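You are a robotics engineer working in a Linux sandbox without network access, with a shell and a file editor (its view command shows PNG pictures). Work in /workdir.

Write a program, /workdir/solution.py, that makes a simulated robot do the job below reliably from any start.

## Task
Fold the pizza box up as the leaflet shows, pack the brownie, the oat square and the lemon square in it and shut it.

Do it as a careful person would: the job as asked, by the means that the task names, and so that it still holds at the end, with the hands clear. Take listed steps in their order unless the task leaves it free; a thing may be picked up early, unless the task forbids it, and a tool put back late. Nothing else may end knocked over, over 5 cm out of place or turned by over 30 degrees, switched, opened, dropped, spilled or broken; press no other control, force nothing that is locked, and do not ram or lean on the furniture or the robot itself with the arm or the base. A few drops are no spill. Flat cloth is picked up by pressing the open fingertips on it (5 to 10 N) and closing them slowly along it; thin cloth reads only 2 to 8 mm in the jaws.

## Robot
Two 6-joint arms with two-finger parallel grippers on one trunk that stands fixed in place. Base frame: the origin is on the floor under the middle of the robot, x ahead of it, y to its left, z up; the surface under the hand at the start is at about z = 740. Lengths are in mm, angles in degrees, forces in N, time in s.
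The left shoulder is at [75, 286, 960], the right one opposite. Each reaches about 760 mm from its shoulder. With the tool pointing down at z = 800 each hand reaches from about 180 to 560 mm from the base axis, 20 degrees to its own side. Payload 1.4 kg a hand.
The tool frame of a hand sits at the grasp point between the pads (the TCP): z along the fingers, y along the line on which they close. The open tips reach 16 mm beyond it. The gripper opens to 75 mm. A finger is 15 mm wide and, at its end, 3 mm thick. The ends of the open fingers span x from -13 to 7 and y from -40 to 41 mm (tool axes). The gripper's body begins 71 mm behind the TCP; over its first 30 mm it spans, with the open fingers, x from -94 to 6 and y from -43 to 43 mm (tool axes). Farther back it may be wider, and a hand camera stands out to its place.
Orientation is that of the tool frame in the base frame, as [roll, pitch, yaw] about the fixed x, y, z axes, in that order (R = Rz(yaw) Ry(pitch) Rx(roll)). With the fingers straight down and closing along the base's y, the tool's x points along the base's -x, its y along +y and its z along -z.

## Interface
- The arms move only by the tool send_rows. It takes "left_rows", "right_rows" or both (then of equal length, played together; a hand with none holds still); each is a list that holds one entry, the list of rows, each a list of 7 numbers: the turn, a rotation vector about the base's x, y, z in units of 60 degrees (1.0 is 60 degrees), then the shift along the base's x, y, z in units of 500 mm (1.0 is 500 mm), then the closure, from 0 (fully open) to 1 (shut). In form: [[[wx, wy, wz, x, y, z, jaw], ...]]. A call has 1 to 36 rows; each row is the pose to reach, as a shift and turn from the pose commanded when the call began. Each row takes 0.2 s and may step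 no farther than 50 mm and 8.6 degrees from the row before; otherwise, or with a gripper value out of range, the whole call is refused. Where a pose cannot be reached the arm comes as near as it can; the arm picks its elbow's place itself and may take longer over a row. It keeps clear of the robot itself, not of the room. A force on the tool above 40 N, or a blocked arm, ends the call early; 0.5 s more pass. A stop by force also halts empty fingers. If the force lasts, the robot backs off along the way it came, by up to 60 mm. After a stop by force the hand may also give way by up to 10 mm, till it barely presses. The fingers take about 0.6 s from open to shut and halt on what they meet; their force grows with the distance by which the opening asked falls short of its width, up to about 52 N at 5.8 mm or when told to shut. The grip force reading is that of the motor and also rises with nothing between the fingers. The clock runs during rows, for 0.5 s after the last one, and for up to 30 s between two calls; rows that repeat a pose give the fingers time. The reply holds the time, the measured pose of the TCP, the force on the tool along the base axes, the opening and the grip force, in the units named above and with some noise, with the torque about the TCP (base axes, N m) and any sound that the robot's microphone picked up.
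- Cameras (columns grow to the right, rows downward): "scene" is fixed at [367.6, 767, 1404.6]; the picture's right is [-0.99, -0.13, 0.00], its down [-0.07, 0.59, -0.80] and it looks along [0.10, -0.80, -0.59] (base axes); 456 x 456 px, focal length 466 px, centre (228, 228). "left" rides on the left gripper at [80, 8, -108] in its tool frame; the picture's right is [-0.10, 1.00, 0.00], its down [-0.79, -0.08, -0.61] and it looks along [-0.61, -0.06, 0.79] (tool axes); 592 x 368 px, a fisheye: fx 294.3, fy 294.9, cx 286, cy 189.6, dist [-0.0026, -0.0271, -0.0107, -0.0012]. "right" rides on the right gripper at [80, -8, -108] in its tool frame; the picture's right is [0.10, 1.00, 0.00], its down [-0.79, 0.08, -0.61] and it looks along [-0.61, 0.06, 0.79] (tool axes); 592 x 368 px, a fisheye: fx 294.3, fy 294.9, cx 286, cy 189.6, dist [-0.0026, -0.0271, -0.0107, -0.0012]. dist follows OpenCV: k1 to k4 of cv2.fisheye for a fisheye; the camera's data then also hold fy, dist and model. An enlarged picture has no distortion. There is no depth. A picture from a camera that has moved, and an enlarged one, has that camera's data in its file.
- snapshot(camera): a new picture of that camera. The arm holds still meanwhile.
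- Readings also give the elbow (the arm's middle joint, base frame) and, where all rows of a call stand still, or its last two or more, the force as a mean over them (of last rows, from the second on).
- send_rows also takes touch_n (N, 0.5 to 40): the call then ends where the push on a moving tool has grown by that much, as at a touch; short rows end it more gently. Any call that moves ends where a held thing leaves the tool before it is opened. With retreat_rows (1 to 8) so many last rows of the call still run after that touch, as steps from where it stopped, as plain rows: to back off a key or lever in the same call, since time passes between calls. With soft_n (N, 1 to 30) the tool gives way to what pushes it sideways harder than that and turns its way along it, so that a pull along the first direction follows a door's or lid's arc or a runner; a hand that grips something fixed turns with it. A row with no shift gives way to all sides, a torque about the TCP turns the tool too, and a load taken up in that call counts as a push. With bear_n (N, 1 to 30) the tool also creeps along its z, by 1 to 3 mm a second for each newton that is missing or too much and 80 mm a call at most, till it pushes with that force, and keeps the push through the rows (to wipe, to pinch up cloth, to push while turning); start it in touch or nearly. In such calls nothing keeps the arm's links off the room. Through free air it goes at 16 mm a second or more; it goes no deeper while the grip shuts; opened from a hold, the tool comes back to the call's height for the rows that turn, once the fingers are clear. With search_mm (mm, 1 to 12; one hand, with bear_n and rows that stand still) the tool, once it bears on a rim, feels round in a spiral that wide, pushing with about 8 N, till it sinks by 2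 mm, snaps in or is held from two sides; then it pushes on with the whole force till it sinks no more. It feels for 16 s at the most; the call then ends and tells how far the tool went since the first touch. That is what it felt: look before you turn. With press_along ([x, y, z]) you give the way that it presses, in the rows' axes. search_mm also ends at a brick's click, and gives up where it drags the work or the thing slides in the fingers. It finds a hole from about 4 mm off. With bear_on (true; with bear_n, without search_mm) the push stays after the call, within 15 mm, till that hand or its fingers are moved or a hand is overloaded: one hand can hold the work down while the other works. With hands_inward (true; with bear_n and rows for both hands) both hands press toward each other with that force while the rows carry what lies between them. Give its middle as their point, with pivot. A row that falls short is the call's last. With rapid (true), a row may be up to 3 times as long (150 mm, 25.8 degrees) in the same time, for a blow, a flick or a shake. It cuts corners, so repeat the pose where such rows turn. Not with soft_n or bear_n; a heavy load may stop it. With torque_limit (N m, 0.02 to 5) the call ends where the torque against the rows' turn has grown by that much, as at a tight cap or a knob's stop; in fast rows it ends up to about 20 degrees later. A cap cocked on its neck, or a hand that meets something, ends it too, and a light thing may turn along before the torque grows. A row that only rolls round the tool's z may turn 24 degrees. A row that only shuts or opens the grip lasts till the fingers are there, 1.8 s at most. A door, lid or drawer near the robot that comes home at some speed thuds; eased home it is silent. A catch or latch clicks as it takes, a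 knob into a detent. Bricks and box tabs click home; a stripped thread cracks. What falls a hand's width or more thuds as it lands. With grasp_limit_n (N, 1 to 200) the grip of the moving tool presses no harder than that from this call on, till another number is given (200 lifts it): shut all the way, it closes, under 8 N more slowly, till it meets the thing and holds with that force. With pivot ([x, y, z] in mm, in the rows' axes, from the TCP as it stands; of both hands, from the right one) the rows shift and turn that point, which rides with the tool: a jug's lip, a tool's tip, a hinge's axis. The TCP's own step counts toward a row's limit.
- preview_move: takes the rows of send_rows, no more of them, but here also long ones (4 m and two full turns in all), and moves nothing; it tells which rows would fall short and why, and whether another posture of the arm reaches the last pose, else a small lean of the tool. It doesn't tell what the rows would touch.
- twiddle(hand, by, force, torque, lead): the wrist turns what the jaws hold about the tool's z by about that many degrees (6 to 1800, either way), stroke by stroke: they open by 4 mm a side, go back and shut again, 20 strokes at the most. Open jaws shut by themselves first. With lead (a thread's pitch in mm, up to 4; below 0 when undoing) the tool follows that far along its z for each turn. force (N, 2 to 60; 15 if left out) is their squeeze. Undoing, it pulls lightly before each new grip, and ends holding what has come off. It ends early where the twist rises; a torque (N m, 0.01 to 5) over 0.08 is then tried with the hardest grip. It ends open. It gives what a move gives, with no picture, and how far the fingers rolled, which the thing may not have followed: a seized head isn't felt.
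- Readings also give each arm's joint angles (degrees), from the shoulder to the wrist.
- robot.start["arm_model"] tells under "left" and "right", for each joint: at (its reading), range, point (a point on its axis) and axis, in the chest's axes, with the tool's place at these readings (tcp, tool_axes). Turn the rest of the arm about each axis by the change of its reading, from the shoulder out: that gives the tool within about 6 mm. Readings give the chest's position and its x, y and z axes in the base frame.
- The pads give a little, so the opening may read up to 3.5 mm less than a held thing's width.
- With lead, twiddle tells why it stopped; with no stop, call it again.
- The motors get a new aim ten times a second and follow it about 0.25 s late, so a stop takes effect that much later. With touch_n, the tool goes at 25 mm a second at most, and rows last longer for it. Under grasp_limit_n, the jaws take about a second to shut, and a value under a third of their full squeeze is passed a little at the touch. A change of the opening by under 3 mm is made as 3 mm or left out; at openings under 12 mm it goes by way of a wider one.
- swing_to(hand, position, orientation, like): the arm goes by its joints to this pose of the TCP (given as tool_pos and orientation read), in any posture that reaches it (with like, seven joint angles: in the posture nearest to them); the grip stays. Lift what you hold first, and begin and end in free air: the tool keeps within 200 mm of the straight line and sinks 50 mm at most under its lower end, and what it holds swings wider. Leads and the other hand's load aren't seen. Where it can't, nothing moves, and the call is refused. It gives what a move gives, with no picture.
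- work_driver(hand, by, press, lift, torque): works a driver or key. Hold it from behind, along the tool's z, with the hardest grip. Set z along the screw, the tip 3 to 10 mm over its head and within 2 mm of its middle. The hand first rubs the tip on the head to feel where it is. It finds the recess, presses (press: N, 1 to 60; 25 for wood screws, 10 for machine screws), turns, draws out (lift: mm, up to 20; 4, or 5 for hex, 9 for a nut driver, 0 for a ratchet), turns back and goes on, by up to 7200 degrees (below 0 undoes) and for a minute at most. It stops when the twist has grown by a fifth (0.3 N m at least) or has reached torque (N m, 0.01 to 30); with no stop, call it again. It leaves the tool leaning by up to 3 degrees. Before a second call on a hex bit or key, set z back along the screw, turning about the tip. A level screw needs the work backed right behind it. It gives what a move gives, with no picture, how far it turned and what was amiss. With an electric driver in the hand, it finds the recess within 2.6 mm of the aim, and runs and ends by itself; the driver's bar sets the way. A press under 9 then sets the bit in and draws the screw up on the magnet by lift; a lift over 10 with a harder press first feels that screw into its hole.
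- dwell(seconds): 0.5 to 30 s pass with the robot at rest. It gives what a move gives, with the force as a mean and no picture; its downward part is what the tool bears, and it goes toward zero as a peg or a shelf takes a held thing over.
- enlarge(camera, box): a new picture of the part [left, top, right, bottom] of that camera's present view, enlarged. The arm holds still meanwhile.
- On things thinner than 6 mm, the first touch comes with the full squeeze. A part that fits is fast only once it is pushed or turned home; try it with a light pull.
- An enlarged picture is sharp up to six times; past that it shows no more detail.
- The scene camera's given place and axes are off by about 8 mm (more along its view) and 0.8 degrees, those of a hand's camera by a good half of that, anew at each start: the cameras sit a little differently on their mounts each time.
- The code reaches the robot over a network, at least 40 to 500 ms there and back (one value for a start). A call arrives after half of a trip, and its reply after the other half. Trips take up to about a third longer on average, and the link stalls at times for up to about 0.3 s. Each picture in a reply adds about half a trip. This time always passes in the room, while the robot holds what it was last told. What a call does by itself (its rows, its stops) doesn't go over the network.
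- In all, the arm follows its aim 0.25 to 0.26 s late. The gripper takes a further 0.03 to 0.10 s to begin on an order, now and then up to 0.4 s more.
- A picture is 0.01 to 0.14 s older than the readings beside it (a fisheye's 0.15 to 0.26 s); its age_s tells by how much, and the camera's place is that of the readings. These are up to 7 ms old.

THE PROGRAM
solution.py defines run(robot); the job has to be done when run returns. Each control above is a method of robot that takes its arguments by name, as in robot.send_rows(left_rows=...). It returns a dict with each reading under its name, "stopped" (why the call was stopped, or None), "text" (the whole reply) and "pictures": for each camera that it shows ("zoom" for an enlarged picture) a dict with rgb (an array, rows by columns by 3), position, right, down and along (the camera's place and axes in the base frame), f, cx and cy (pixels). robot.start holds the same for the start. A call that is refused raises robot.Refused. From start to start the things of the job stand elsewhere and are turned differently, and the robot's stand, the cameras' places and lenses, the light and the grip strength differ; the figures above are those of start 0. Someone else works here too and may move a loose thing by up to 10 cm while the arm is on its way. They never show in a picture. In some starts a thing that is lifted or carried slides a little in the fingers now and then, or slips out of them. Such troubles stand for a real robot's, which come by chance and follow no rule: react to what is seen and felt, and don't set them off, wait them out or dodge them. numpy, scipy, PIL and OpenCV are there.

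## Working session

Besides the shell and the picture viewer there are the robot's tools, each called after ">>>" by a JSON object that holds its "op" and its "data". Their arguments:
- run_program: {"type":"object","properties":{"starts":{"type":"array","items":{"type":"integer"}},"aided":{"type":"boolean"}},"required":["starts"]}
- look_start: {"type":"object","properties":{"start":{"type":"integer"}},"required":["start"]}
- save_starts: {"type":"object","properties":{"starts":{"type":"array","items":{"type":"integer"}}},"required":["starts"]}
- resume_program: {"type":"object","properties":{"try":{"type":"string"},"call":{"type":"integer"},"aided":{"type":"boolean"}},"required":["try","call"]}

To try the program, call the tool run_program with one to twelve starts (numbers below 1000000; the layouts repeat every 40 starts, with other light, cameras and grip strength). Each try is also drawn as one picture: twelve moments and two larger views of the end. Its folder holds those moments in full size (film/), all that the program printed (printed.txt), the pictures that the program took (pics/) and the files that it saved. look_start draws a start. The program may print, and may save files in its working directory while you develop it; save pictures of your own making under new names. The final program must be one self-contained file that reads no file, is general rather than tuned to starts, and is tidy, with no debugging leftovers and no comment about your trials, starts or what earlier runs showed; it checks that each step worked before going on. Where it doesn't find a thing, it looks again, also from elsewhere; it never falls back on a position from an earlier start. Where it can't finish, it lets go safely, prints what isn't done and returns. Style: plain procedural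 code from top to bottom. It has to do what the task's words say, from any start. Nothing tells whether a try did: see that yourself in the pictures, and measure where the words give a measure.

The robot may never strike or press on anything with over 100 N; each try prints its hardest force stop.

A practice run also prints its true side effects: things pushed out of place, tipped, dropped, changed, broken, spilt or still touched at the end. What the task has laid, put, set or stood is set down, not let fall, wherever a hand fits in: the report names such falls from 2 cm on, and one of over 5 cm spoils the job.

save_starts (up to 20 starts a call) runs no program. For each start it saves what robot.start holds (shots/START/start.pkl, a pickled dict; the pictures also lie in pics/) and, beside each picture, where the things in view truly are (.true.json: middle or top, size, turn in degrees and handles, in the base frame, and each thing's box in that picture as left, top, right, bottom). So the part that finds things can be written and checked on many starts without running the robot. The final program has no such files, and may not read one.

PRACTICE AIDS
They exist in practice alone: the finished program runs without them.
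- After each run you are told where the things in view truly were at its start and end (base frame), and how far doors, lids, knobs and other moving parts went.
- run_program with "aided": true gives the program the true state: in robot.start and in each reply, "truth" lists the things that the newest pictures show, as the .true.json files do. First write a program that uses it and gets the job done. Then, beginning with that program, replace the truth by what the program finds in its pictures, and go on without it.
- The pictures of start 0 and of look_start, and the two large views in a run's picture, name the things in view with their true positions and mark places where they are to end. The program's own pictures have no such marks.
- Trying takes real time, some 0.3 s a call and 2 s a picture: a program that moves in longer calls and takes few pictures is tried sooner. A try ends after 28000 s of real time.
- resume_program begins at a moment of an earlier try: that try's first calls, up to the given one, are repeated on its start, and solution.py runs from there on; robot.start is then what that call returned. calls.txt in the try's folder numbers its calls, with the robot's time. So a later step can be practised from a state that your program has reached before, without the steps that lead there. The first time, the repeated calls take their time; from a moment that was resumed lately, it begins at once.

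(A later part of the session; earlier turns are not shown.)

```bash
cd /workdir; cat src/c_see.py src/d_look.py
```

```text
# ---------------------------------------------------------------- seeing the box

def borders(outline):
    """Outward normals and offsets of the sides of a convex outline."""
    P = np.array(outline, float)
    sides = np.roll(P, -1, 0) - P
    normals = sides[:, ::-1] * [1, -1] / norm(sides)[:, None]
    normals *= np.sign(((P - P.mean(0)) * normals).sum(1))[:, None]
    return normals, (normals * P).sum(1)


BORDERS = {name: borders(panel[3]) for name, panel in PANELS.items()}


def outside(name, P):
    return (P[..., :2] @ BORDERS[name][0].T - BORDERS[name][1]).max(-1)


def rim(name):
    """Points round a panel: x, y, the way out and the kind of edge (0 crease, 1 cut, 2 slot)."""
    P, rows = np.array(PANELS[name][3], float), []
    for a, b, out in zip(P, np.roll(P, -1, 0), BORDERS[name][0]):
        for p in np.linspace(a, b, int(norm(b - a) / 5) + 2)[1:-1]:
            if not (p[1] < -178 and 21 < abs(p[0]) < 62):
                rows.append([*p, *out, min(outside(other, p + out) for other in PANELS) > 0])
    if name == 'floor':
        rows += [[s * x, y, 0, out, 2] for s in SIDE for x in range(27, 57, 5) for y, out in ((-72.1, -1), (-76.6, 1))]
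    return np.array(rows, float)


RIMS = {name: rim(name) for name in PANELS}


def descendants(names):
    found = list(names)
    for name, panel in PANELS.items():
        if panel[0] in found and name not in found:
            found.append(name)
    return found


def view_of(hand, picture):
    """A hand camera's picture, balanced on the green of the table, with the state of the arms."""
    rgb = cv2.GaussianBlur(picture['rgb'].astype('f4'), (0, 0), 0.8) + 6
    L = np.log(cv2.GaussianBlur(rgb, (0, 0), 0.9))
    red, blue = L[..., 0] - L[..., 1], L[..., 2] - L[..., 1]
    green = (red + blue < -0.2) & (abs(red - blue + 0.05) < 0.55) & (L[..., 1] > 3.4)
    balance = np.median([red[green], blue[green], L[..., 1][green]], 1) if green.sum() > 3000 else [-0.15, -0.1, 4.66]
    red, blue, q = red - balance[0], blue - balance[1], read_joints(hand)
    p, R = forward(hand, q)
    U, _, V = np.linalg.svd(np.array([picture['right'], picture['down'], picture['along']]).T)
    return dict(hand=hand, lens={k: picture[k] for k in ('f', 'fy', 'cx', 'cy', 'dist')},
                mount=((picture['position'] - p) @ R, R.T @ U @ V), q=q, lag=S[hand]['sent'] - q,
                arms=np.array([balls(h, true_joints(h), opening(h)) for h in (hand, OTHER[hand])]),
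                warmth=(rgb[..., 0] * np.exp(-balance[0]) - 0.85 * rgb[..., 1]) * np.exp(-balance[2]),
                shade=np.log(rgb[..., 0]), tint=np.stack([red, blue, L[..., 1] - balance[2]], -1),
                table=((red + blue < 0.09) & (abs(red - blue) < 0.4) & (red < 0.17) & (L[..., 1] > 3.2)).astype('f4'),
                card=((red > 0.22) & (blue < -0.04)).astype('f4'))


def camera(view, errors=None):
    """Where the camera truly was, and its axes."""
    hand, (c, C) = view['hand'], view['mount']
    errors = S['errors'][hand] if errors is None else errors
    p, R = forward(hand, view['q'] + misreading(hand, view['q'], view['lag'], errors))
    return p + R @ (c + errors[3, :3]), R @ rot(np.radians(errors[3, 3:])) @ C


def project(lens, eye, P):
    d = (P - eye[0]) @ eye[1]
    r = np.hypot(d[..., 0], d[..., 1]) + 1e-9
    t = np.minimum(np.arctan2(r, d[..., 2]), 1.3)
    scale = t * np.polyval([*lens['dist'][::-1], 1], t * t) / r
    return d[..., :2] * scale[..., None] * [lens['f'], lens['fy']] + [lens['cx'] - 0.5, lens['cy'] - 0.5]


def sample(image, U):
    return map_coordinates(image, [U[..., 1], U[..., 0]], order=1, mode='nearest')


def in_picture(U):
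    return (abs(U[..., 1] - 184) < 179) & (np.hypot(U[..., 0] - 286, U[..., 1] - 190) < 280)


def behind_chest(eye, P):
    at = np.clip((857 - P[..., 2]) / np.maximum(eye[..., 2] - P[..., 2], 1), 0, 1)
    return np.minimum(P[..., 0], P[..., 0] + at * (eye[..., 0] - P[..., 0])) < 163


def behind_arms(arms, eye, P):
    """Which points the robot hides from the eye."""
    C, radii = arms.reshape(-1, 3) - eye, np.tile(RADII, len(arms)) + 4
    C, radii = C[norm(C) > 62], radii[norm(C) > 62]
    far = norm(P - eye)[:, None]
    along = (P - eye) / far @ C.T
    hit = ((C * C).sum(1) - along ** 2 < radii ** 2) & (along > 0) & (along < far + radii)
    return hit.any(1) | behind_chest(eye, P)


def card_ahead(frames, eye, P, margin):
    """How far before each point its line of sight first meets a panel (very negative: it meets none)."""
    first = np.full(len(P), -1e4)
    for name, (R, t) in frames.items():
        a, d = (eye - t) @ R, (P - eye) @ R
        s = (1.5 - a[2]) / (d[:, 2] + 1e-9)
        hit = (s > 0) & (outside(name, a + s[:, None] * d) < margin)
        first = np.where(hit, np.maximum(first, (1 - s) * norm(d)), first)
    return first


def edges(view, eye, place, angles, names):
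    """The edges of some panels that the camera can see, and where they should be in its picture."""
    frames, spot, parts = panel_frames(angles), (eye[0] - place[0]) @ place[1], []
    for name in names:
        (R, t), E = frames[name], RIMS[name]
        local = (spot - t) @ R
        face, out = np.sign(local[2] - 1.5), np.c_[E[:, 2:4], np.zeros(len(E))]
        blunt = (E[:, 4] == 1) & (((local[:2] - E[:, :2]) * E[:, 2:4]).sum(1) > 0) & (R[2, 2] < 0.8)
        flat = np.c_[E[:, :2], np.where(blunt, 1.5, 1.5 + 1.5 * face)]
        across = np.cross(np.cross(UP, out), flat - local)
        across *= (np.sign((across * (out - 0.15 * face * UP)).sum(1)) / (norm(across) + 1e-9))[:, None]
        parts.append((np.full(len(E), list(PANELS).index(name)), flat, E[:, 4], flat @ R.T + t, across @ R.T))
    panel, flat, kind, P, across = (np.concatenate(column) for column in zip(*parts))
    world = P @ place[1].T + place[0]
    U = project(view['lens'], eye, world)
    normal = project(view['lens'], eye, world + across @ place[1].T) - U
    skyline = (card_ahead(frames, spot, P + 5 * across, 0) < -9e3) | (kind == 2)
    seen = (in_picture(U) & ~behind_arms(view['arms'], eye[0], world) & (skyline | (kind > 0))
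            & (card_ahead(frames, spot, P - 0.5 * across, 2) < np.where(kind == 2, 5, 16)))
    found = dict(panel=panel, flat=flat, kind=kind, U=U, normal=normal / (norm(normal)[:, None] + 1e-9), skyline=skyline)
    return {key: value[seen] for key, value in found.items()}


def profiles(image, E, steps):
    return sample(image, E['U'][:, None] + E['normal'][:, None] * steps[:, None])


def snap(view, E, reach):
    """Keep the edge points where the card ends within so many pixels, and move them there."""
    steps = np.arange(-reach - 1.25, reach + 1.3, 0.25)
    v = profiles(view['warmth'], E, steps)
    drop = (v[:, :-10] - v[:, 10:]) / (v[:, :-10] + v[:, 10:] + 0.5)
    k = ((v[:, :-10] - v[:, 10:]) * (drop > 0.06) * (1 - 0.3 * abs(steps[5:-5]) / reach)).argmax(1)
    good = E['skyline'] & (k > 0) & (k < drop.shape[1] - 1)
    moved = dict(E, U=E['U'] + E['normal'] * steps[5:-5][k][:, None])
    return {key: value[good] for key, value in moved.items()}


def misfit(view, eye, place, frames, E):
    R, t = (np.array(column)[E['panel']] for column in zip(*frames.values()))
    U = project(view['lens'], eye, (times(R, E['flat']) + t) @ place[1].T + place[0])
    return ((U - E['U']) * E['normal']).sum(1)


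def fit(view, place, angles, names, hinges=(), slack=1, reaches=(14, 7, 4, 2.5, 2.5), shift=30):
    """Bring the box, and some of its hinges, onto its skyline in a picture. Also gives the edge points that agree."""
    eye, x = camera(view), np.zeros(6 + len(hinges))
    spread = np.r_[shift, shift, slack, 0.15 * slack, 0.15 * slack, shift / 4, [5] * len(hinges)]

    def state(x):
        return ((place[0] + x[:3], rot(np.radians(x[3:6])) @ place[1]),
                dict(angles, **{name: angles[name] + change for name, change in zip(hinges, x[6:])}))

    def residuals(x):
        moved, bent = state(x)
        d = misfit(view, eye, moved, panel_frames(bent), E) / scale
        return np.r_[d / np.sqrt(1 + d * d / 2) * np.where(E['kind'] > 0, 0.5, 0.25), x / spread]

    for reach in reaches:
        expected = edges(view, eye, *state(x), names)
        E, scale = snap(view, expected, reach), reach / 3.5
        x = least_squares(residuals, x, x_scale=spread, max_nfev=8).x
    place, angles = state(x)
    close = abs(misfit(view, eye, place, panel_frames(angles), E)) < 1.3
    return place, angles, {key: value[close] for key, value in E.items()}, close.sum() / (expected['skyline'].sum() + 20)


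def search(views, place, angles, names, far, turned):
    """The pose near `place` at which the box best covers the card in the pictures and leaves the table free."""
    frames = panel_frames(angles)
    inner = card_points(angles, [name for name in PANELS if name not in names])[::11]
    ring = np.mgrid[-170:171:16, -230:370:16, 0:1].reshape(3, -1).T.astype(float)
    gap = cKDTree(card_points(angles)[:, :2]).query(ring[:, :2])[0]
    ring, parts = ring[(gap > 8) & (gap < 40)], []
    for view in views:
        eye = camera(view)
        free = ring[card_ahead(frames, (eye[0] - place[0]) @ place[1], ring, 5) < -9e3]
        vote = view['card'] - view['table']
        parts += [(view['lens'], eye, inner, vote), (view['lens'], eye, free, -vote)]
    best = spot_of(place)
    for step, spin, steps, spins in ((18, 6, int(far / 18), int(turned / 6)), (6, 2, 2, 2)):
        tries = best + np.mgrid[-steps:steps + 1, -steps:steps + 1, -spins:spins + 1].reshape(3, -1).T * [step, step, spin]
        R, score = inverse(turn(UP, tries[:, 2])), 0
        for lens, eye, P, vote in parts:
            U = project(lens, eye, P @ R + np.c_[tries[:, :2], np.full(len(tries), TABLE)][:, None])
            column, row = np.clip(U[..., 0], 0, 591).astype(int), np.clip(U[..., 1], 0, 367).astype(int)
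            score = score + (vote[row, column] * in_picture(U)).sum(1)
        best = tries[score.argmax()]
    return placed(*best)


def evidence(view, angles, names):
    """How well the picture bears out some panels at these angles."""
    eye, steps = camera(view), np.arange(-3, 3.1, 1)
    E = edges(view, eye, S['place'], angles, names)
    warmth, shade = profiles(view['warmth'], E, steps), profiles(view['shade'], E, steps)
    inner, outer = warmth[:, :2].mean(1), warmth[:, -2:].mean(1)
    ends = np.clip((inner - outer) / (inner + 0.1) / 0.45, 0, 1)
    line = np.clip(np.maximum(shade[:, 0], shade[:, -1]) - shade[:, 2:5].mean(1), 0, 0.3) / 0.3
    P = from_box(card_points(angles, [name for name in PANELS if name not in names])[::3])
    U = project(view['lens'], eye, P)
    return (np.where(E['skyline'], ends, line) - 0.4).sum() - 0.5 * sample(view['table'], U[in_picture(U)]).sum()


def locate(view, choices=()):
    """Find the box in a picture. Each choice is a list of ways in which some hinges may now stand."""
    doubtful = descendants([name for options in choices for name in options[0]])
    known = [name for name in PANELS if name not in doubtful]
    place, _, _, quality = fit(view, S['place'], S['angles'], known)
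    if quality < 0.7:
        again = fit(view, search([view], S['place'], S['angles'], known, 130, 36), S['angles'], known)
        place = again[0] if again[3] > quality else place
    before, angles, S['place'] = S['place'], dict(S['angles']), place
    for options in choices:
        names = descendants(options[0])
        angles.update(max(options, key=lambda option: evidence(view, dict(angles, **option), names)))
    if angles['inner wall'] == LATCHED['inner wall']:
        angles.update(LATCHED)
    hinges = [name for name in PANELS if angles[name] > 5 and angles[name] != LATCHED.get(name)]
    place, angles, _, quality = fit(view, place, angles, PANELS, hinges, 1, (4, 2.5, 2.5))
    S['place'] = before
    return placed(*spot_of(place)), angles, quality


def calibrate(views):
    """Fit the arms' errors and the blank's pose to the edge points found in pictures of the flat blank."""
    frames, start = panel_frames({}), spot_of(S['place'])
    free = ERROR_SPREAD > 0

    def state(x):
        errors = {hand: ERRORS.copy() for hand in HANDS}
        for hand, part in zip(HANDS, np.split(x[3:], 2)):
            errors[hand][free] += part * ERROR_SPREAD[free]
        return placed(*(start + 20 * x[:3])), errors

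    def residuals(x):
        place, errors = state(x)
        d = [misfit(view, camera(view, errors[view['hand']]), place, frames, view['edges']) for view in views]
        return np.concatenate([x] + [v * np.sqrt(16 / len(v) / (1 + np.mean(v * v) / 9) ** 0.5) for v in d])

    return state(least_squares(residuals, np.zeros(3 + 2 * free.sum()), max_nfev=12).x)


# ---------------------------------------------------------------- looking round

LEANS = np.array([turn(UP, a) @ turn(Y_AXIS, lean) @ turn(UP, spin - a) @ DOWN for lean in (0, 15, 28, 40, 50)
                  for a in (range(0, 360, 30) if lean else [0]) for spin in range(0, 360, 30)])
GAZE = np.array([-0.37, 0, 0.929])  # in the tool frame: the middle of what the camera sees past the fingers
GRID = np.dstack([*(np.mgrid[:MAP_SHAPE[0], :MAP_SHAPE[1]] * CELL + MAP_CORNER[:, None, None]), np.full(MAP_SHAPE, TABLE)])


def snapshot(hand):
    return view_of(hand, S['robot'].snapshot(camera=hand)['pictures'][hand])


def viewpoints(hand, target, distance, points):
    """Safe poses that aim the camera at a target: joint angles, slant of the gaze and which points it sees."""
    lens, (c, C) = S['cameras'][hand]
    eye = target - distance * LEANS @ GAZE
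    Q, margin = backward(hand, eye - LEANS @ c, LEANS)
    R, eye, Q = LEANS[margin > 5], eye[margin > 5], Q[margin > 5]
    B = balls(hand, Q, 75)
    safe = (np.minimum(room(hand, B), off_card(B)) > 18) & (apart(B, arm_now(OTHER[hand])) > 30)
    R, eye, Q = R[safe], eye[safe, None], Q[safe]
    U = project(lens, (eye, R @ C), points)
    across, row = abs(U[..., 0] - 286), U[..., 1]
    free = (row < 145) | ((across < 55) & (row < 265)) | (across > row - 60)
    return Q, np.degrees(np.arccos(-(R @ GAZE)[:, 2])), in_picture(U) & free & ~behind_chest(eye, points)


def go_and_see(hand, q):
    p, R = forward(hand, q)
    travel(hand, pose(p + R @ TIP, R, 75), wait=2)
    return snapshot(hand)


def rim_points(names):
    frames = panel_frames(S['angles'])
    return from_box(np.vstack([np.c_[RIMS[name][::2, :2], 0 * RIMS[name][::2, 0]] @ frames[name][0].T + frames[name][1]
                               for name in names]))


def look(choices=(), names=('floor',), slant=0, only=None):
    """Find the box anew, with these panels in view; from other places too, if the first picture is not clear."""
    names, tried = descendants([name for options in choices for name in options[0]]) or names, []
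    hand = only or min(HANDS, key=lambda hand: norm(fingertips(hand) - S['place'][0]))
    for n in range(6):
        if not only:
            hand = OTHER[hand] if n in (2, 4) else hand
            attempt(park, OTHER[hand])
        wanted = rim_points(names)
        points, target = np.vstack([wanted, rim_points(PANELS)]), (wanted.min(0) + wanted.max(0)) / 2
        Q, slants, seen = (np.concatenate(part) for part in zip(
            *[viewpoints(hand, target, distance + 25 * n, points) for distance in (250, 310)]))
        if not len(Q):
            continue
        score = (seen[:, :len(wanted)].mean(1) + 0.6 * seen[:, len(wanted):].mean(1) - 0.008 * abs(slants - slant)
                 - 0.12 * abs(Q - S[hand]['aim']).max(1) - sum(norm(Q - q) < 0.6 for q in tried))
        tried.append(Q[score.argmax()])
        try:
            place, angles, quality = locate(go_and_see(hand, tried[-1]), choices)
        except Setback:
            recover()
            continue
        if quality > 0.5:
            moved = norm(place[0] - S['place'][0]) > 45
            S['place'], S['angles'] = place, angles
            if not moved:
                return
    raise Unfinished('the box cannot be seen')


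def approach(hand, waypoint):
    """Go to a waypoint over the box, and check from there that the box still lies where it did."""
    travel(hand, on_box([waypoint])[0], wait=1)
    view = snapshot(hand)
    place, _, agreeing, quality = fit(view, S['place'], S['angles'], PANELS, reaches=(6, 3, 2.5), shift=2)
    if quality < 0.25 and len(agreeing['U']) / max(quality, 1e-3) > 70:
        raise Setback('the box has moved')
    if quality > 0.5:
        S['place'] = placed(*spot_of(place))


def distances(taken):
    return cv2.distanceTransform((~taken).astype('u1'), cv2.DIST_L2, 5) * CELL


def under_box(margin):
    return cKDTree(from_box(card_points(S['angles']))[:, :2]).query(
        GRID[..., :2], distance_upper_bound=margin)[0] < margin


def map_table(views):
    """Map the table's front edge and what stands on it: low to the right of the box, higher to the left and behind."""
    seen, green, P = np.zeros(MAP_SHAPE), np.zeros(MAP_SHAPE), GRID.reshape(-1, 3)
    for view in views:
        eye = camera(view)
        U = project(view['lens'], eye, P)
        visible = in_picture(U) & (norm(P - eye[0]) < 750)
        visible[visible] = ~behind_arms(view['arms'], eye[0], P[visible])
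        seen += visible.reshape(MAP_SHAPE)
        green += (visible & (sample(view['table'], U) > 0.7)).reshape(MAP_SHAPE)
    green = cv2.morphologyEx((green > 0.3 * seen).astype('u1'), cv2.MORPH_OPEN, np.ones((4, 4))) > 0
    x, y = GRID[..., 0], GRID[..., 1] - S['place'][0][1]
    columns = green.any(0) & (abs(y[0]) < 420)
    S['edge'] = np.percentile(x[green.argmax(0), 0][columns], 30) - CELL / 2
    taken = ~green & ~under_box(11) & (x > S['edge'] + 25)
    taken = cv2.morphologyEx(taken.astype('u1'), cv2.MORPH_OPEN, np.ones((4, 4))) > 0
    tall = x > S['edge'] + np.where(y > 60, 400, 520)
    S['things'] = [(distances(taken), 772), (distances(taken & (y > 0)), 845), (distances(taken & tall), 1000)]


def survey_poses(hand, dice):
    """Poses, as unlike each other as can be, from which the camera sees much of the flat blank."""
    points, options = rim_points(PANELS), []
    for _ in range(8):
        target = from_box([dice.uniform(-60, 60) - 25 * SIGN[hand], dice.uniform(-70, 230), 0])
        Q, slants, seen = viewpoints(hand, target, dice.uniform(230, 330), points)
        options.append(Q[(seen.mean(1) > 0.5) & (slants < 48)])
    options, chosen, route = np.vstack(options), [S[hand]['aim']], [S[hand]['aim']]
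    for _ in range(10):
        chosen.append(options[norm((options[:, None] - chosen) * [2, 2, 2, 1, 1.3, 0.8]).min(1).argmax()])
    chosen = chosen[1:]
    while chosen:
        route.append(chosen.pop(int(abs(np.array(chosen) - route[-1]).max(1).argmin())))
    return route[1:]


def match_blank(view, far, slack):
    place = search([view], S['place'], S['angles'], PANELS, far, 0.4 * far) if far else S['place']
    _, _, view['edges'], view['quality'] = fit(view, place, S['angles'], PANELS, slack=slack, reaches=(20, 12, 7, 4, 2.5))


def survey():
    """Find the flat blank, calibrate both arms on pictures of it and map the table."""
    views = [view_of(hand, S['robot'].start['pictures'][hand]) for hand in HANDS]
    S['cameras'] = {view['hand']: (view['lens'], view['mount']) for view in views}
    dice = np.random.default_rng(0)
    for _ in range(3):
        S['place'] = search(views[-4:], S['place'], S['angles'], PANELS, 200, 60)
        unknown = ~under_box(45)
        S['things'] = [(distances(unknown & (GRID[..., 1] < S['place'][0][1])), 790),
                       (distances(unknown & (GRID[..., 1] > S['place'][0][1])), 850),
                       (distances(unknown & (GRID[..., 0] > np.where(GRID[..., 1] > S['place'][0][1], 520, 660))), 1000)]
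        views = []
        for hand in HANDS:
            attempt(park, OTHER[hand])
            for q in survey_poses(hand, dice):
                attempt(lambda: views.append(go_and_see(hand, q)))
        attempt(lambda: views.append(go_and_see('right', backward('right', np.array([370, -200, 985]), DOWN)[0])))
        for far, slack in ((54, 20), (0, 5)):
            for view in views:
                match_blank(view, far, slack)
            good = [view for view in views if view['quality'] > 0.55]
            S['place'], S['errors'] = calibrate(good)
        sound = [view['hand'] for view in good if np.std(misfit(
            view, camera(view), S['place'], panel_frames({}), view['edges'])) < 2.5]
        if min(sound.count(hand) for hand in HANDS) >= 8:
            for hand in HANDS:
                S[hand]['aim'] = true_joints(hand)
            map_table(views)
            return
        S['errors'] = {hand: ERRORS for hand in HANDS}
    raise Unfinished('the flat box cannot be found')
```

```bash
cd /workdir; cat src/z_dev.py dev/dry.py dev/env.py dev/mk.sh; ls dev tmp runs | head -150
```

```text
# ---- dev only
import pickle,time,traceback
np.set_printoptions(precision=1,suppress=True,linewidth=170)
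LOG=[];OUT=[];TRUTH={};RESUME=None;FIX=True;SEEN={};VIEWS=[];FIRST=0;LAST=99;NOW=[0];MARK=[]
def say(*a):
    OUT.append(' '.join(str(x) for x in a));open('out.txt','a').write(OUT[-1]+'\n')
def print(*a): say(len(LOG),'PRINT',*a)
def note(r):
    TRUTH.update({t['name'].replace('pizza box ',''):t for t in r.get('truth',[])})
class Spy:
    def __init__(s,r): s.r=r;s.start=r.start;s.Refused=r.Refused
    def __getattr__(s,n):
        def f(**k):
            if LOG: LOG[-1][2]=state()
            r=getattr(s.r,n)(**k);q=dict(r)
            if r.get('pictures'): q['pictures']={c:dict(p,rgb=cv2.imencode('.png',p['rgb'])[1]) for c,p in r['pictures'].items()}
            LOG.append([n,q,None]);note(r)
            lines=[l for l in r['text'].split('\n') if l and not l.startswith(('left_','right_','chest','time','left joints','right joints','stops so'))]
            if n in('send_rows','swing_to') and lines: say('!!',len(LOG),' '.join(lines)[:170])
            return r
        return f
def state(): return dict({k:(type(v)(v) if isinstance(v,(dict,list)) else v) for k,v in S.items() if k not in('robot','things','reply')},step=NOW[0])
def true_angles(): return {n:t['now'] for n,t in TRUTH.items() if 'now' in t}
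def ab(n): return ''.join(w[0] for w in n.split())
def tr():
    b=TRUTH.get('pizza box')
    if not b: return ''
    return f"{b['centre'][0]:.0f},{b['centre'][1]:.0f},{b['yaw']:.0f}"+(f" t{b['tilt']:.0f} " if b.get('tilt') else ' ')+' '.join(ab(n)+f"{a:.0f}" for n,a in sorted(true_angles().items()) if (abs(a-SEEN.get(n,0))>1.5) and not SEEN.update({n:a}))
fm=lambda v:','.join(f'{x:.0f}' for x in v)
def rep(tag,*hs):
    t=''
    for h in hs:
        p,R=forward(h,true_joints(h));g,GR=forward(h,S[h]['aim']);off=S[h]['off'];BR=S['place'][1]
        t+=f" {h[0]} {fm(to_box(g+GR@off))} e{fm((p+R@off-g-GR@off)@BR)} F{fm(pushing(h)@BR)} w{opening(h):.1f}"
    say(len(LOG),str(tag)+t,'|',tr())
def true_spot():
    b=TRUTH['pizza box'];return np.array([*b['centre'][:2],b['yaw']])+S.get('gauge',0)
def wrap(name):
    def deco(f):
        old=globals()[name];globals()[name]=lambda *a,**k:f(old,*a,**k)
    return deco
@wrap('move_hands')
def _(old,ways,*a,**k):
    old(ways,*a,**k);rep('  .',*ways)
@wrap('snapshot')
def _(old,hand):
    v=old(hand);v['call']=len(LOG);return v
@wrap('locate')
def _(old,view,choices=()):
    VIEWS.append(dict(kind='locate',call=view['call'],state=state(),choices=choices,truth=dict(TRUTH)))
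    place,angles,q=old(view,choices)
    if not TRUTH: say(len(LOG),'look',view['hand'][0],f'q{q:.2f}',fm(spot_of(place)),' '.join(f'{ab(n)}{angles[n]:.0f}' for o in choices for n in o[0]));return place,angles,q
    d=spot_of(place)-true_spot();T=true_angles();asked=[n for o in choices for n in o[0]]
    bad=norm(d[:2])>7 or abs(d[2])>3 or q<=.5 or any(abs(angles[n]-T.get(n,0))>(5 if n not in('wall top','inner wall') else 12) for n in asked)
    say(len(LOG),'look'+' BAD'*bad,view['hand'][0],f'q{q:.2f} d{fm(d)}',' '.join(f'{ab(n)}{angles[n]:.0f}/{T.get(n,0):.0f}' for n in PANELS if n in asked or abs(angles[n]-T.get(n,0))>5),'|',tr())
    if FIX:
        if bad: place,q=placed(*true_spot()),1
        angles={n:T.get(n,0) if bad or abs(a-T.get(n,0))>6 else a for n,a in angles.items()}
        if T.get('inner wall',0)>80 and T.get('wall top',0)>78 and T['front wall']>86: angles.update(LATCHED)
    return place,angles,q
@wrap('approach')
def _(old,hand,k):
    before=S['place'];st=None
    try: old(hand,k);verdict='ok'
    except Setback as e:
        if 'moved' not in str(e): raise
        verdict='moved'
    VIEWS.append(dict(kind='glance',call=len(LOG),state=dict(state(),place=before),truth=dict(TRUTH)))
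    if not TRUTH: 
        say(len(LOG),'glance',hand[0],verdict,fm(spot_of(S['place'])-spot_of(before)))
    else:
        d=spot_of(S['place'])-true_spot();say(len(LOG),'glance',hand[0],verdict,'before',fm(spot_of(before)-true_spot()),'after',fm(d))
        if FIX:
            if norm(spot_of(before)-true_spot())<14 and norm(d)>7: S['place']=before
            verdict='moved' if norm(spot_of(before)-true_spot())>14 else 'ok'
    if verdict=='moved': raise Setback('the box has moved')
@wrap('map_table')
def _(old,views):
    old(views)
    if TRUTH: S['gauge']=spot_of(S['place'])-true_spot()
    say(len(LOG),'survey',[int(100*v['quality']) for v in views],'gauge',S.get('gauge'),'edge',S['edge'],TRUTH.get('carbon cartridge',{}).get('centre',[0])[0]-164,fm(spot_of(S['place'])))
    cv2.imwrite('map.png',np.dstack([np.clip(d*4,0,255) for d,_ in S['things']]).astype('u1')[::-1,::-1])
@wrap('arrange')
def _(old,ideal,planner,*a):
    t=time.process_time();sc=[]
    def pl(*a):
        p=planner(*a);sc.append(p[0]);return p
    if LOG: MARK.append(len(LOG))
    say(len(LOG),'=>',planner.__name__,*[x for x in a if not hasattr(x,'shape')])
    p=old(ideal,pl,*a);say(len(LOG),'planned',p[0],f'score {sc[-1]:.0f} n{len(sc)} cpu{time.process_time()-t:.0f} t{S["reply"]["time"]:.0f}',fm(spot_of(S['place'])));return p
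@wrap('drag')
def _(old,target):
    say(len(LOG),'drag',fm(spot_of(S['place'])),'->',fm(target));old(target)
def true_cakes():
    C=[(np.array([*TRUTH[n]['centre'][:2],TRUTH[n]['foot_top_z'][1]])+[*S['gauge'][:2],0],TRUTH[n]['yaw']) for n in('brownie','oat square','lemon square')]
    return sorted([c for c in C if abs(to_box(c[0])[:2]).max()>80],key=lambda c:norm(c[0]-S['place'][0]))
if 'cakes_in' not in globals():
    def cakes_in(views): return true_cakes()
    def cake_at(view,p): return min(norm(c[0]-p) for c in true_cakes())<14
@wrap('views_on')
def _(old,*a):
    V=old(*a);VIEWS.append(dict(kind='cakes',calls=[v['call'] for v in V],state=state(),truth=dict(TRUTH)));return V
@wrap('cake_at')
def _(old,view,p):
    VIEWS.append(dict(kind='cake',call=view['call'],at=p,state=state(),truth=dict(TRUTH)));return old(view,p)
def main():
    for n,(name,step) in enumerate(STEPS):
        if FIRST<=n<=LAST:
            NOW[0]=n;say(len(LOG),'=====',name,f'cpu{time.process_time():.0f}');step();dump()
    recover()
    for hand in HANDS: attempt(park,hand)
def dump():
    if LOG: LOG[-1][2]=state()
    pickle.dump(LOG,open('log.pkl','wb'));pickle.dump(VIEWS,open('views.pkl','wb'))
    pickle.dump({k:v for k,v in S.items() if k!='robot'},open('state.pkl','wb'))
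def run(robot):
    global FIRST
    open('out.txt','w').close()
    S.update(robot=Spy(robot), reply=robot.start, errors={hand: ERRORS for hand in HANDS}, things=[],angles={name: 0 for name in PANELS}, place=placed(360, 130, -90))
    if RESUME:
        d=f'/workdir/runs/{RESUME[0]}/';L=pickle.load(open(d+'log.pkl','rb'))[:RESUME[1]];S.update(pickle.load(open(d+'state.pkl','rb')))
        for t,r,st in L:
            LOG.append([t,{k:v for k,v in r.items() if k!='pictures'},st]);note(r)
            if 'left_tool_pos' in r: S['reply']=r
        S.update(st);FIRST=FIRST or S.pop('step')
    else:
        note(robot.start)
        for hand in HANDS: take_over(hand,75)
    try: main()
    except Exception as e: say(traceback.format_exc()[-700:])
    finally: say(len(LOG),'end',f't{S["reply"]["time"]:.0f} cpu{time.process_time():.0f}',tr());dump()
#!/usr/bin/env python3
# dry run of the whole job on layouts with an ideal robot: dry.py [-v] [first-last steps] layouts...
import os,sys,glob,pickle,time,traceback
os.environ['OMP_NUM_THREADS']=os.environ['OPENBLAS_NUM_THREADS']='1'
exec(''.join(open(f).read() for f in sorted(glob.glob('/workdir/src/[a-y]_*.py'))))
LAY=pickle.load(open('/workdir/tmp/lay.pkl','rb'));args=sys.argv[1:];V='-v' in args;args=[a for a in args if a!='-v']
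fm=lambda v:','.join(f'{x:.0f}' for x in v)
def wrap(name):
    def deco(f):
        old=globals()[name];globals()[name]=lambda *a,**k:f(old,*a,**k)
    return deco
OUT=[];T=[0];TAG=['']
def say(x): OUT.append(x)
def send(jobs,**k):
    for h,rows in jobs.items(): S[h].update(sent=rows[-1,:6],w=rows[-1,6]);T[0]+=(1+.2*len(rows))/len(jobs)
def true_joints(h): return S[h]['aim']
def pushing(h): return np.zeros(3)
def opening(h): return dict(tip_tray=2.5,roll_over=9,sweep_lid=9,holding_cake=41,ratchet=38).get(sys._getframe(1).f_code.co_name,S[h]['w'])
@wrap('follow')
def _(old,jobs,*a,**k):
    for h,(Q,W,push) in jobs.items():
        B=balls(h,Q,np.array(W,float));a_=apart(B,arm_now(OTHER[h])).min();r=room(h,B).min()
        who=[f.name for f in traceback.extract_stack()[2:] if f.name not in('_','<lambda>','attempt','move','work','move_hands')][-2:]
        if a_<12 or r<0: say(f"?{'.'.join(who)}:{h[0]} room{r:.0f} apart{a_:.0f}")
    old(jobs,*a,**k)
def snapshot(h): T[0]+=1
def locate(v,choices): return S['place'],S['angles'],1
def approach(h,k): travel(h,on_box([k])[0],wait=1)
def print(*a): say('!'+' '.join(map(str,a))+'@'+','.join(f'{f.name}:{f.lineno}' for f in traceback.extract_tb(a[-1].__traceback__)[1:-1]) if isinstance(a[-1],Exception) else str(a))
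def recover(): pass
@wrap('ratchet')
def _(old,h,g,*a): old(h,g,*a);S['angles'][TAG[0]]=37
@wrap('stroke')
def _(old,h,g,a,b): old(h,g,a,b);S['angles'][TAG[0]]=.6*(b-16.5)
@wrap('sweep_ear')
def _(old,sx,sy,*a): old(sx,sy,*a);S['angles'][ear_name(sx,sy)]=87
@wrap('tip_tray')
def _(old,*a): old(*a);S['angles']['front wall']=15
@wrap('roll_over')
def _(old,*a): old(*a);S['angles'].update(LATCHED)
@wrap('drag')
def _(old,t): old(t);say('drag>'+fm(spot_of(S['place'])))
@wrap('arrange')
def _(old,ideal,planner,*a):
    if a and isinstance(a[0],str): TAG[0]=a[0]
    sc=[]
    def pl(*a):
        p=planner(*a);sc.append(p[0]);return p
    try: p=old(ideal,pl,*a)
    except Unfinished: say(f'{planner.__name__} best {max(sc):.0f} of {len(sc)}');raise
    sc.append(max(sc) if len(sc)>=60 else sc[-1])
    if V or len(sc)>5 or sc[-1]<10: say(f"{planner.__name__[5:]}{'' if not a or hasattr(a[0],'shape') else a}:{p[0][0]}{sc[-1]:.0f}/n{len(sc)}")
    return p
def cakes_in(v): return sorted([(np.array([*L[n]['centre'][:2],771.]),L[n]['yaw']) for n in('brownie','oat square','lemon square')],key=lambda c:norm(c[0]-S['place'][0]))[len(S['packed']):]
def cake_at(*a): return True
def world():
    b=L['pizza box'];S['place']=placed(*b['centre'][:2],b['yaw']);x,y=GRID[...,0],GRID[...,1]
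    if 'carbon cartridge' in L: c=np.array(L['carbon cartridge']['centre'][:2])
    else:
        n,k=[(n,k) for n,k in(('mineral cartridge',85),('sediment cartridge',170)) if n in L][0];c=np.array(L[n]['centre'][:2])-[k,0]
    S['edge']=e=c[0]-164;C=np.array([L[n]['centre'][:2] for n in('brownie','oat square','lemon square')]);u=np.linalg.svd(C-C.mean(0))[2][0];d=GRID[...,:2]-C.mean(0)
    board=(abs(d@u)<138)&(abs(d@[-u[1],u[0]])<58);cart=np.min([np.hypot(x-c[0]-k,y-c[1]) for k in(0,85,170)],0)<21
    tall=((x>e+560)&(y<c[1]-290))|((x>e+400)&(abs(y-c[1])<45))
    S['things']=[(distances(board|cart|tall),772),(distances(cart|tall),845),(distances(tall),1000)]
first,last=map(int,args.pop(0).split('-')) if '-' in args[0] else (1,9)
for s in map(int,args):
    L=LAY[s];st=pickle.load(open(f'/workdir/shots/{s}/start.pkl','rb'));OUT.clear();T[0]=0;t0=time.process_time()
    class Rb: Refused=KeyError
    S.clear();S.update(robot=Rb,reply=st,errors={h:ERRORS for h in HANDS},angles={n:0 for n in PANELS})
    for h in HANDS: take_over(h,75)
    S['cameras']={h:(v['lens'],v['mount']) for h in HANDS for v in[view_of(h,st['pictures'][h])]};world();say(f"[{s}] {fm(spot_of(S['place']))} e{S['edge']:.0f}")
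    if first>1: S['angles'].update({'left side':87,'right side':87})
    if first>2: S['angles'].update({n:87 for n in PANELS if 'ear' in n})
    if first>3: S['angles'].update(LATCHED)
    if first>4: S['angles'].update({'lid flap':37,'left lid wing':93,'right lid wing':93})
    if first>5: S['angles'].update({'back wall':44,'lid':6})
    try:
        for n,(name,step) in enumerate(STEPS):
            if first<=n<=last: say(f'|{n}');step()
    except Unfinished as e: say('UNFINISHED '+str(e))
    except Exception: say(traceback.format_exc()[-600:])
    sys.stdout.write(' '.join(OUT)+f' t{T[0]:.0f} cpu{time.process_time()-t0:.0f}\n');sys.stdout.flush()
import pickle,glob,sys,time,numpy as np
exec(''.join(open(f).read() for f in sorted(glob.glob('/workdir/src/[a-y]_*.py'))))
np.set_printoptions(precision=1,suppress=True,linewidth=170)
fm=lambda v:','.join(f'{x:.0f}' for x in v)
def ab(n): return ''.join(w[0] for w in n.split())
def rundir(n): return sorted(glob.glob('/workdir/runs/%s*'%n))[-1]
def loadrun(n): return pickle.load(open(rundir(n)+'/log.pkl','rb'))
#!/bin/bash
cd /workdir; cat src/[a-y]_*.py src/z_dev.py tmp/main.py > solution.py
dev:
ang.py
dry.py
env.py
flatfit.py
k1.py
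k2.py
k3.py
k4.py
k5.py
k6.py
k7.py
kin.py
lib0.py
m.py
mk.sh
show.sh
vis0.py

runs:
003_start5
004_start5
005_start1
006_start13
006_start34
006_start35
007_start34
008_start34
009_start34
010_start34
011_start34
012_start34
013_start34
014_start0
015_start34
016_start34
017_start34
018_start34
019_start34
020_start34
021_start34
022_start34
023_start34
024_start34
025_start34
026_start34
027_start34
028_start34
029_start34
030_start34
031_start34
032_start34
033_start34
034_start34
035_start34
036_start34
037_start34
038_start34
039_start34
040_start34
041_start34
042_start34
043_start34
044_start34
045_start34
046_start34
047_start34
048_start34
049_start34
050_start34
051_start34
052_start34
053_start34
054_start34
055_start34
056_start34
057_start34

tmp:
a.png
b.png
bd.pkl
cal.py
col.py
d0.txt
d1.txt
flat.pkl
lay.pkl
lay.py
log.pkl
main.py
main_035.py
main_044.py
main_052.py
main_054.py
montage.py
ortho.png
out.txt
scene0.png
scene12.png
scene24.png
src_ctx5
state.pkl
stiff.py
stiff2.py
t1.py
t10.py
t2.py
t3.py
t4.py
t5.py
t6.py
t7.py
t8.py
t9.py
t_cake.py
t_cal.py
t_map.py
t_r.py
```

```bash
cd /workdir; cat tmp/d0.txt tmp/d1.txt | sed -E 's/\?pack_cakes.carry_cake:[lr] room-?[0-9]+ apart[0-9]+ //g' | cut -c1-300 | sort -t[ -k2 -n; cat tmp/t_map.py
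```

```text
[0] 409,74,-52 e275 |6 drag>360,89,-102 cake:r6/n121 drag>375,74,-90 cake:r9/n2 |7 drag>365,59,-78 shut:r2/n121 t248 cpu31
[1] 383,165,-89 e225 |6 cake:r5/n61 cake:r9/n2 cake:r10/n2 |7 drag>380,155,-90 shut:r-3/n121 ?tuck_in.travel:l room-0 apart7 ?shut_lid.tuck_in:l room5 apart-3 ?tuck_in.lift_off:r room119 apart10 t200 cpu20
[2] 385,136,-58 e225 |6 drag>350,151,-102 cake:r6/n63 |7 drag>380,155,-90 shut:r-3/n121 ?tuck_in.travel:l room-0 apart7 ?shut_lid.tuck_in:l room5 apart-3 ?tuck_in.lift_off:r room119 apart10 t219 cpu22
[3] 342,179,-86 e175 |6 cake:r6/n61 cake:r10/n3 |7 shut:r0/n61 ?tuck_in.travel:l room30 apart-10 ?shut_lid.tuck_in:l room31 apart-27 ?tuck_in.lift_off:r room97 apart-14 ?tuck_in.travel:r room80 apart7 ?tuck_in.squeeze:l room-3 apart64 t174 cpu10
[4] 369,217,-87 e225 |6 cake:r7/n61 drag>365,150,-90 |7 shut:r-0/n61 !Setback: no clear way for the left arm@tuck_in:1522,park:486 !Setback: no clear way for the left arm@park:486 !Setback: the box cannot be dragged@<lambda>:10,_:42 !Setback: the box cannot be dragged@<lambda>:10,_:42 !Setback: the 
[5] 356,114,-95 e225 |6 cake:r6/n2 cake:r10/n2 |7 drag>380,50,-90 shut:r-2/n121 t199 cpu18
[6] 326,218,-101 e125 |6 cake:l7/n33 drag>365,165,-90 |7 drag>380,200,-102 shut:r0/n121 t210 cpu18
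[7] 330,112,-57 e175 |6 drag>365,112,-102 cake:r7/n63 drag>365,112,-90 |7 shut:r-3/n61 ?tuck_in.travel:l room12 apart10 ?shut_lid.tuck_in:l room33 apart-3 ?tuck_in.lift_off:r room105 apart10 ?tuck_in.squeeze:l room-0 apart66 t220 cpu16
[8] 405,111,-84 e225 |6 cake:r6/n61 drag>365,111,-90 cake:r10/n2 |7 shut:r-2/n61 ?tuck_in.travel:l room40 apart8 ?shut_lid.tuck_in:l room33 apart-3 ?tuck_in.lift_off:r room107 apart10 ?tuck_in.squeeze:l room-0 apart66 t193 cpu15
[9] 440,198,-76 e175 |6 drag>350,195,-102 cake:r6/n64 drag>365,150,-90 !Setback: no clear way for the right arm@<lambda>:1596,go_and_see:824 ?park.travel:r room4 apart12 |7 drag>380,200,-102 shut:r0/n121 t231 cpu16
[10] 360,176,-114 e175 |6 cake:r6/n29 drag>365,150,-90 |7 shut:r-3/n61 !Setback: no clear way for the left arm@tuck_in:1522,park:486 !Setback: no clear way for the left arm@park:486 !Setback: the box cannot be dragged@<lambda>:10,_:42 !Setback: the box cannot be dragged@<lambda>:10,_:42 !Setback: th
[11] 385,216,-100 e175 |6 cake:l6/n61 drag>365,120,-90 cake:r12/n7 cake:r10/n2 |7 drag>350,95,-78 shut:r3/n121 t220 cpu20
[12] 458,67,-74 e175 |6 drag>380,52,-78 cake:r6/n63 drag>365,67,-90 cake:r9/n2 |7 drag>365,52,-78 shut:r9/n63 t242 cpu14
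[13] 309,126,-96 e125 |6 cake:r7/n61 cake:l7/n61 drag>365,126,-90 !Setback: no clear way for the right arm@park:486 |7 shut:r-3/n61 !Setback: no clear way for the right arm@tuck_in:1515,park:486 shut:r-1/n61 ?tuck_in.travel:l room27 apart5 ?shut_lid.tuck_in:l room28 apart-1 ?tuck_in.lift_off:r room1
[14] 330,206,-62 e175 |6 drag>365,150,-90 cake:r7/n62 cake:r8/n2 |7 shut:r-1/n61 !Setback: no clear way for the left arm@tuck_in:1522,park:486 !Setback: no clear way for the left arm@park:486 !Setback: the box cannot be dragged@<lambda>:10,_:42 !Setback: the box cannot be dragged@<lambda>:10,_:42 !S
[15] 402,86,-104 e175 |6 cake:r6/n61 drag>365,86,-90 cake:r9/n2 |7 drag>380,26,-90 drag>365,56,-78 shut:r8/n125 t236 cpu28
[16] 381,128,-97 e175 |6 cake:r6/n61 |7 drag>380,50,-90 shut:r-2/n121 t212 cpu23
[17] 313,240,-108 e125 |6 drag>350,165,-78 cake:r7/n63 drag>365,150,-90 |7 shut:r-3/n61 !Setback: no clear way for the left arm@tuck_in:1522,park:486 !Setback: no clear way for the left arm@park:486 !Setback: the box cannot be dragged@<lambda>:10,_:42 !Setback: the box cannot be dragged@<lambda>:10,
[18] 446,228,-88 e275 |6 drag>405,150,-90 cake:r6/n63 drag>375,150,-90 |7 drag>380,185,-102 shut:r-2/n121 t228 cpu22
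[19] 318,107,-108 e125 |6 drag>350,77,-78 cake:l6/n121 drag>365,107,-90 cake:l10/n2 |7 shut:r-1/n61 ?tuck_in.travel:l room15 apart10 ?shut_lid.tuck_in:l room33 apart-3 ?tuck_in.lift_off:r room107 apart10 ?tuck_in.squeeze:l room-0 apart64 t201 cpu21
[20] 339,153,-100 e225 |6 plan_cake best -5 of 60 UNFINISHED the arms do not reach the box t27 cpu2
[21] 422,178,-94 e225 |6 drag>380,135,-78 cake:r6/n121 cake:r9/n3 |7 drag>380,155,-90 shut:r-3/n121 ?tuck_in.travel:l room-0 apart7 ?shut_lid.tuck_in:l room5 apart-3 ?tuck_in.lift_off:r room111 apart10 t217 cpu28
[22] 295,7,-78 e125 |6 drag>380,30,-78 cake:r6/n65 drag>365,60,-90 cake:r9/n2 |7 shut:r1/n61 ?tuck_in.travel:l room75 apart8 ?shut_lid.tuck_in:l room33 apart-3 ?tuck_in.lift_off:r room107 apart10 ?tuck_in.squeeze:l room-0 apart66 t218 cpu15
[23] 390,170,-94 e225 |6 cake:r6/n61 cake:r9/n3 cake:r9/n3 |7 drag>380,155,-90 shut:r-3/n121 ?tuck_in.travel:l room-0 apart7 ?shut_lid.tuck_in:l room5 apart-3 ?tuck_in.lift_off:r room119 apart10 t192 cpu23
[24] 378,63,-122 e125 |6 drag>365,33,-78 cake:r7/n63 ?carry_cake.travel:l room21 apart9 |7 drag>380,25,-90 shut:r2/n121 t232 cpu23
[25] 349,78,-112 e175 |6 cake:r6/n19 drag>365,78,-90 |7 drag>365,63,-78 shut:r6/n63 t224 cpu16
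[26] 379,68,-85 e275 |6 cake:r6/n2 |7 drag>395,8,-90 shut:r2/n121 t194 cpu24
[27] 269,170,-92 e125 |6 drag>395,165,-90 cake:l7/n63 drag>365,150,-90 |7 drag>380,200,-102 shut:r0/n121 t223 cpu20
[29] 326,95,-100 e275 |6 cake:r6/n61 drag>375,95,-90 cake:r9/n2 |7 drag>380,35,-90 shut:r0/n121 t222 cpu25
[31] 345,261,-98 e175 |6 cake:r6/n61 drag>350,165,-90 cake:r8/n2 |7 drag>380,215,-102 shut:r5/n121 t216 cpu16
[33] 437,148,-97 e225 |6 drag>350,163,-78 cake:r3/n121 drag>365,148,-90 |7 shut:r-2/n61 !Setback: no clear way for the left arm@tuck_in:1522,park:486 !Setback: no clear way for the left arm@park:486 !Setback: the box cannot be dragged@<lambda>:10,_:42 !Setback: the box cannot be dragged@<lambda>:10,
[35] 308,80,-92 e125 |6 cake:r6/n61 drag>365,80,-90 |7 shut:r0/n61 ?tuck_in.travel:l room71 apart7 ?shut_lid.tuck_in:l room33 apart-2 ?tuck_in.lift_off:r room107 apart10 ?tuck_in.squeeze:l room-0 apart65 t193 cpu13
[37] 324,88,-127 e125 |6 drag>380,28,-90 cake:r7/n65 drag>365,88,-90 |7 shut:r2/n61 ?tuck_in.travel:l room63 apart7 ?shut_lid.tuck_in:l room33 apart-2 ?tuck_in.lift_off:r room107 apart10 ?tuck_in.squeeze:l room-0 apart65 t223 cpu16
exec(open('/workdir/dev/env.py').read())
S.update(errors={h:ERRORS for h in HANDS},things=[],edge=100,angles={n:0 for n in PANELS})
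A=S['angles'];A.update({n:87 for n in PANELS if 'ear' in n});A.update(LATCHED)
mode=sys.argv[1]
if mode=='tuck':
  for y in(0,50,100,150,200,250):
    o=''
    for x in(250,265,280,300,320):
        S['place']=placed(x,y,-90);p=plan_flap('lid flap');o+=f' {p[1][0]}{p[0]:3.0f}'
    print(y,o)
else:
  A.update({'lid flap':37,'left lid wing':93,'right lid wing':93,'back wall':44,'lid':6})
  old=best_way;R=[]
  def best_way(*a):
    p=old(*a);R.append(p[0]);return p
  for y in(0,50,100,150,200):
    o=''
    for x in(330,360,390,420):
        S['place']=placed(x,y,float(sys.argv[2]));R.clear();p=plan_shut();o+=' |'+fm(R).ljust(30)
    print(y,o)
```

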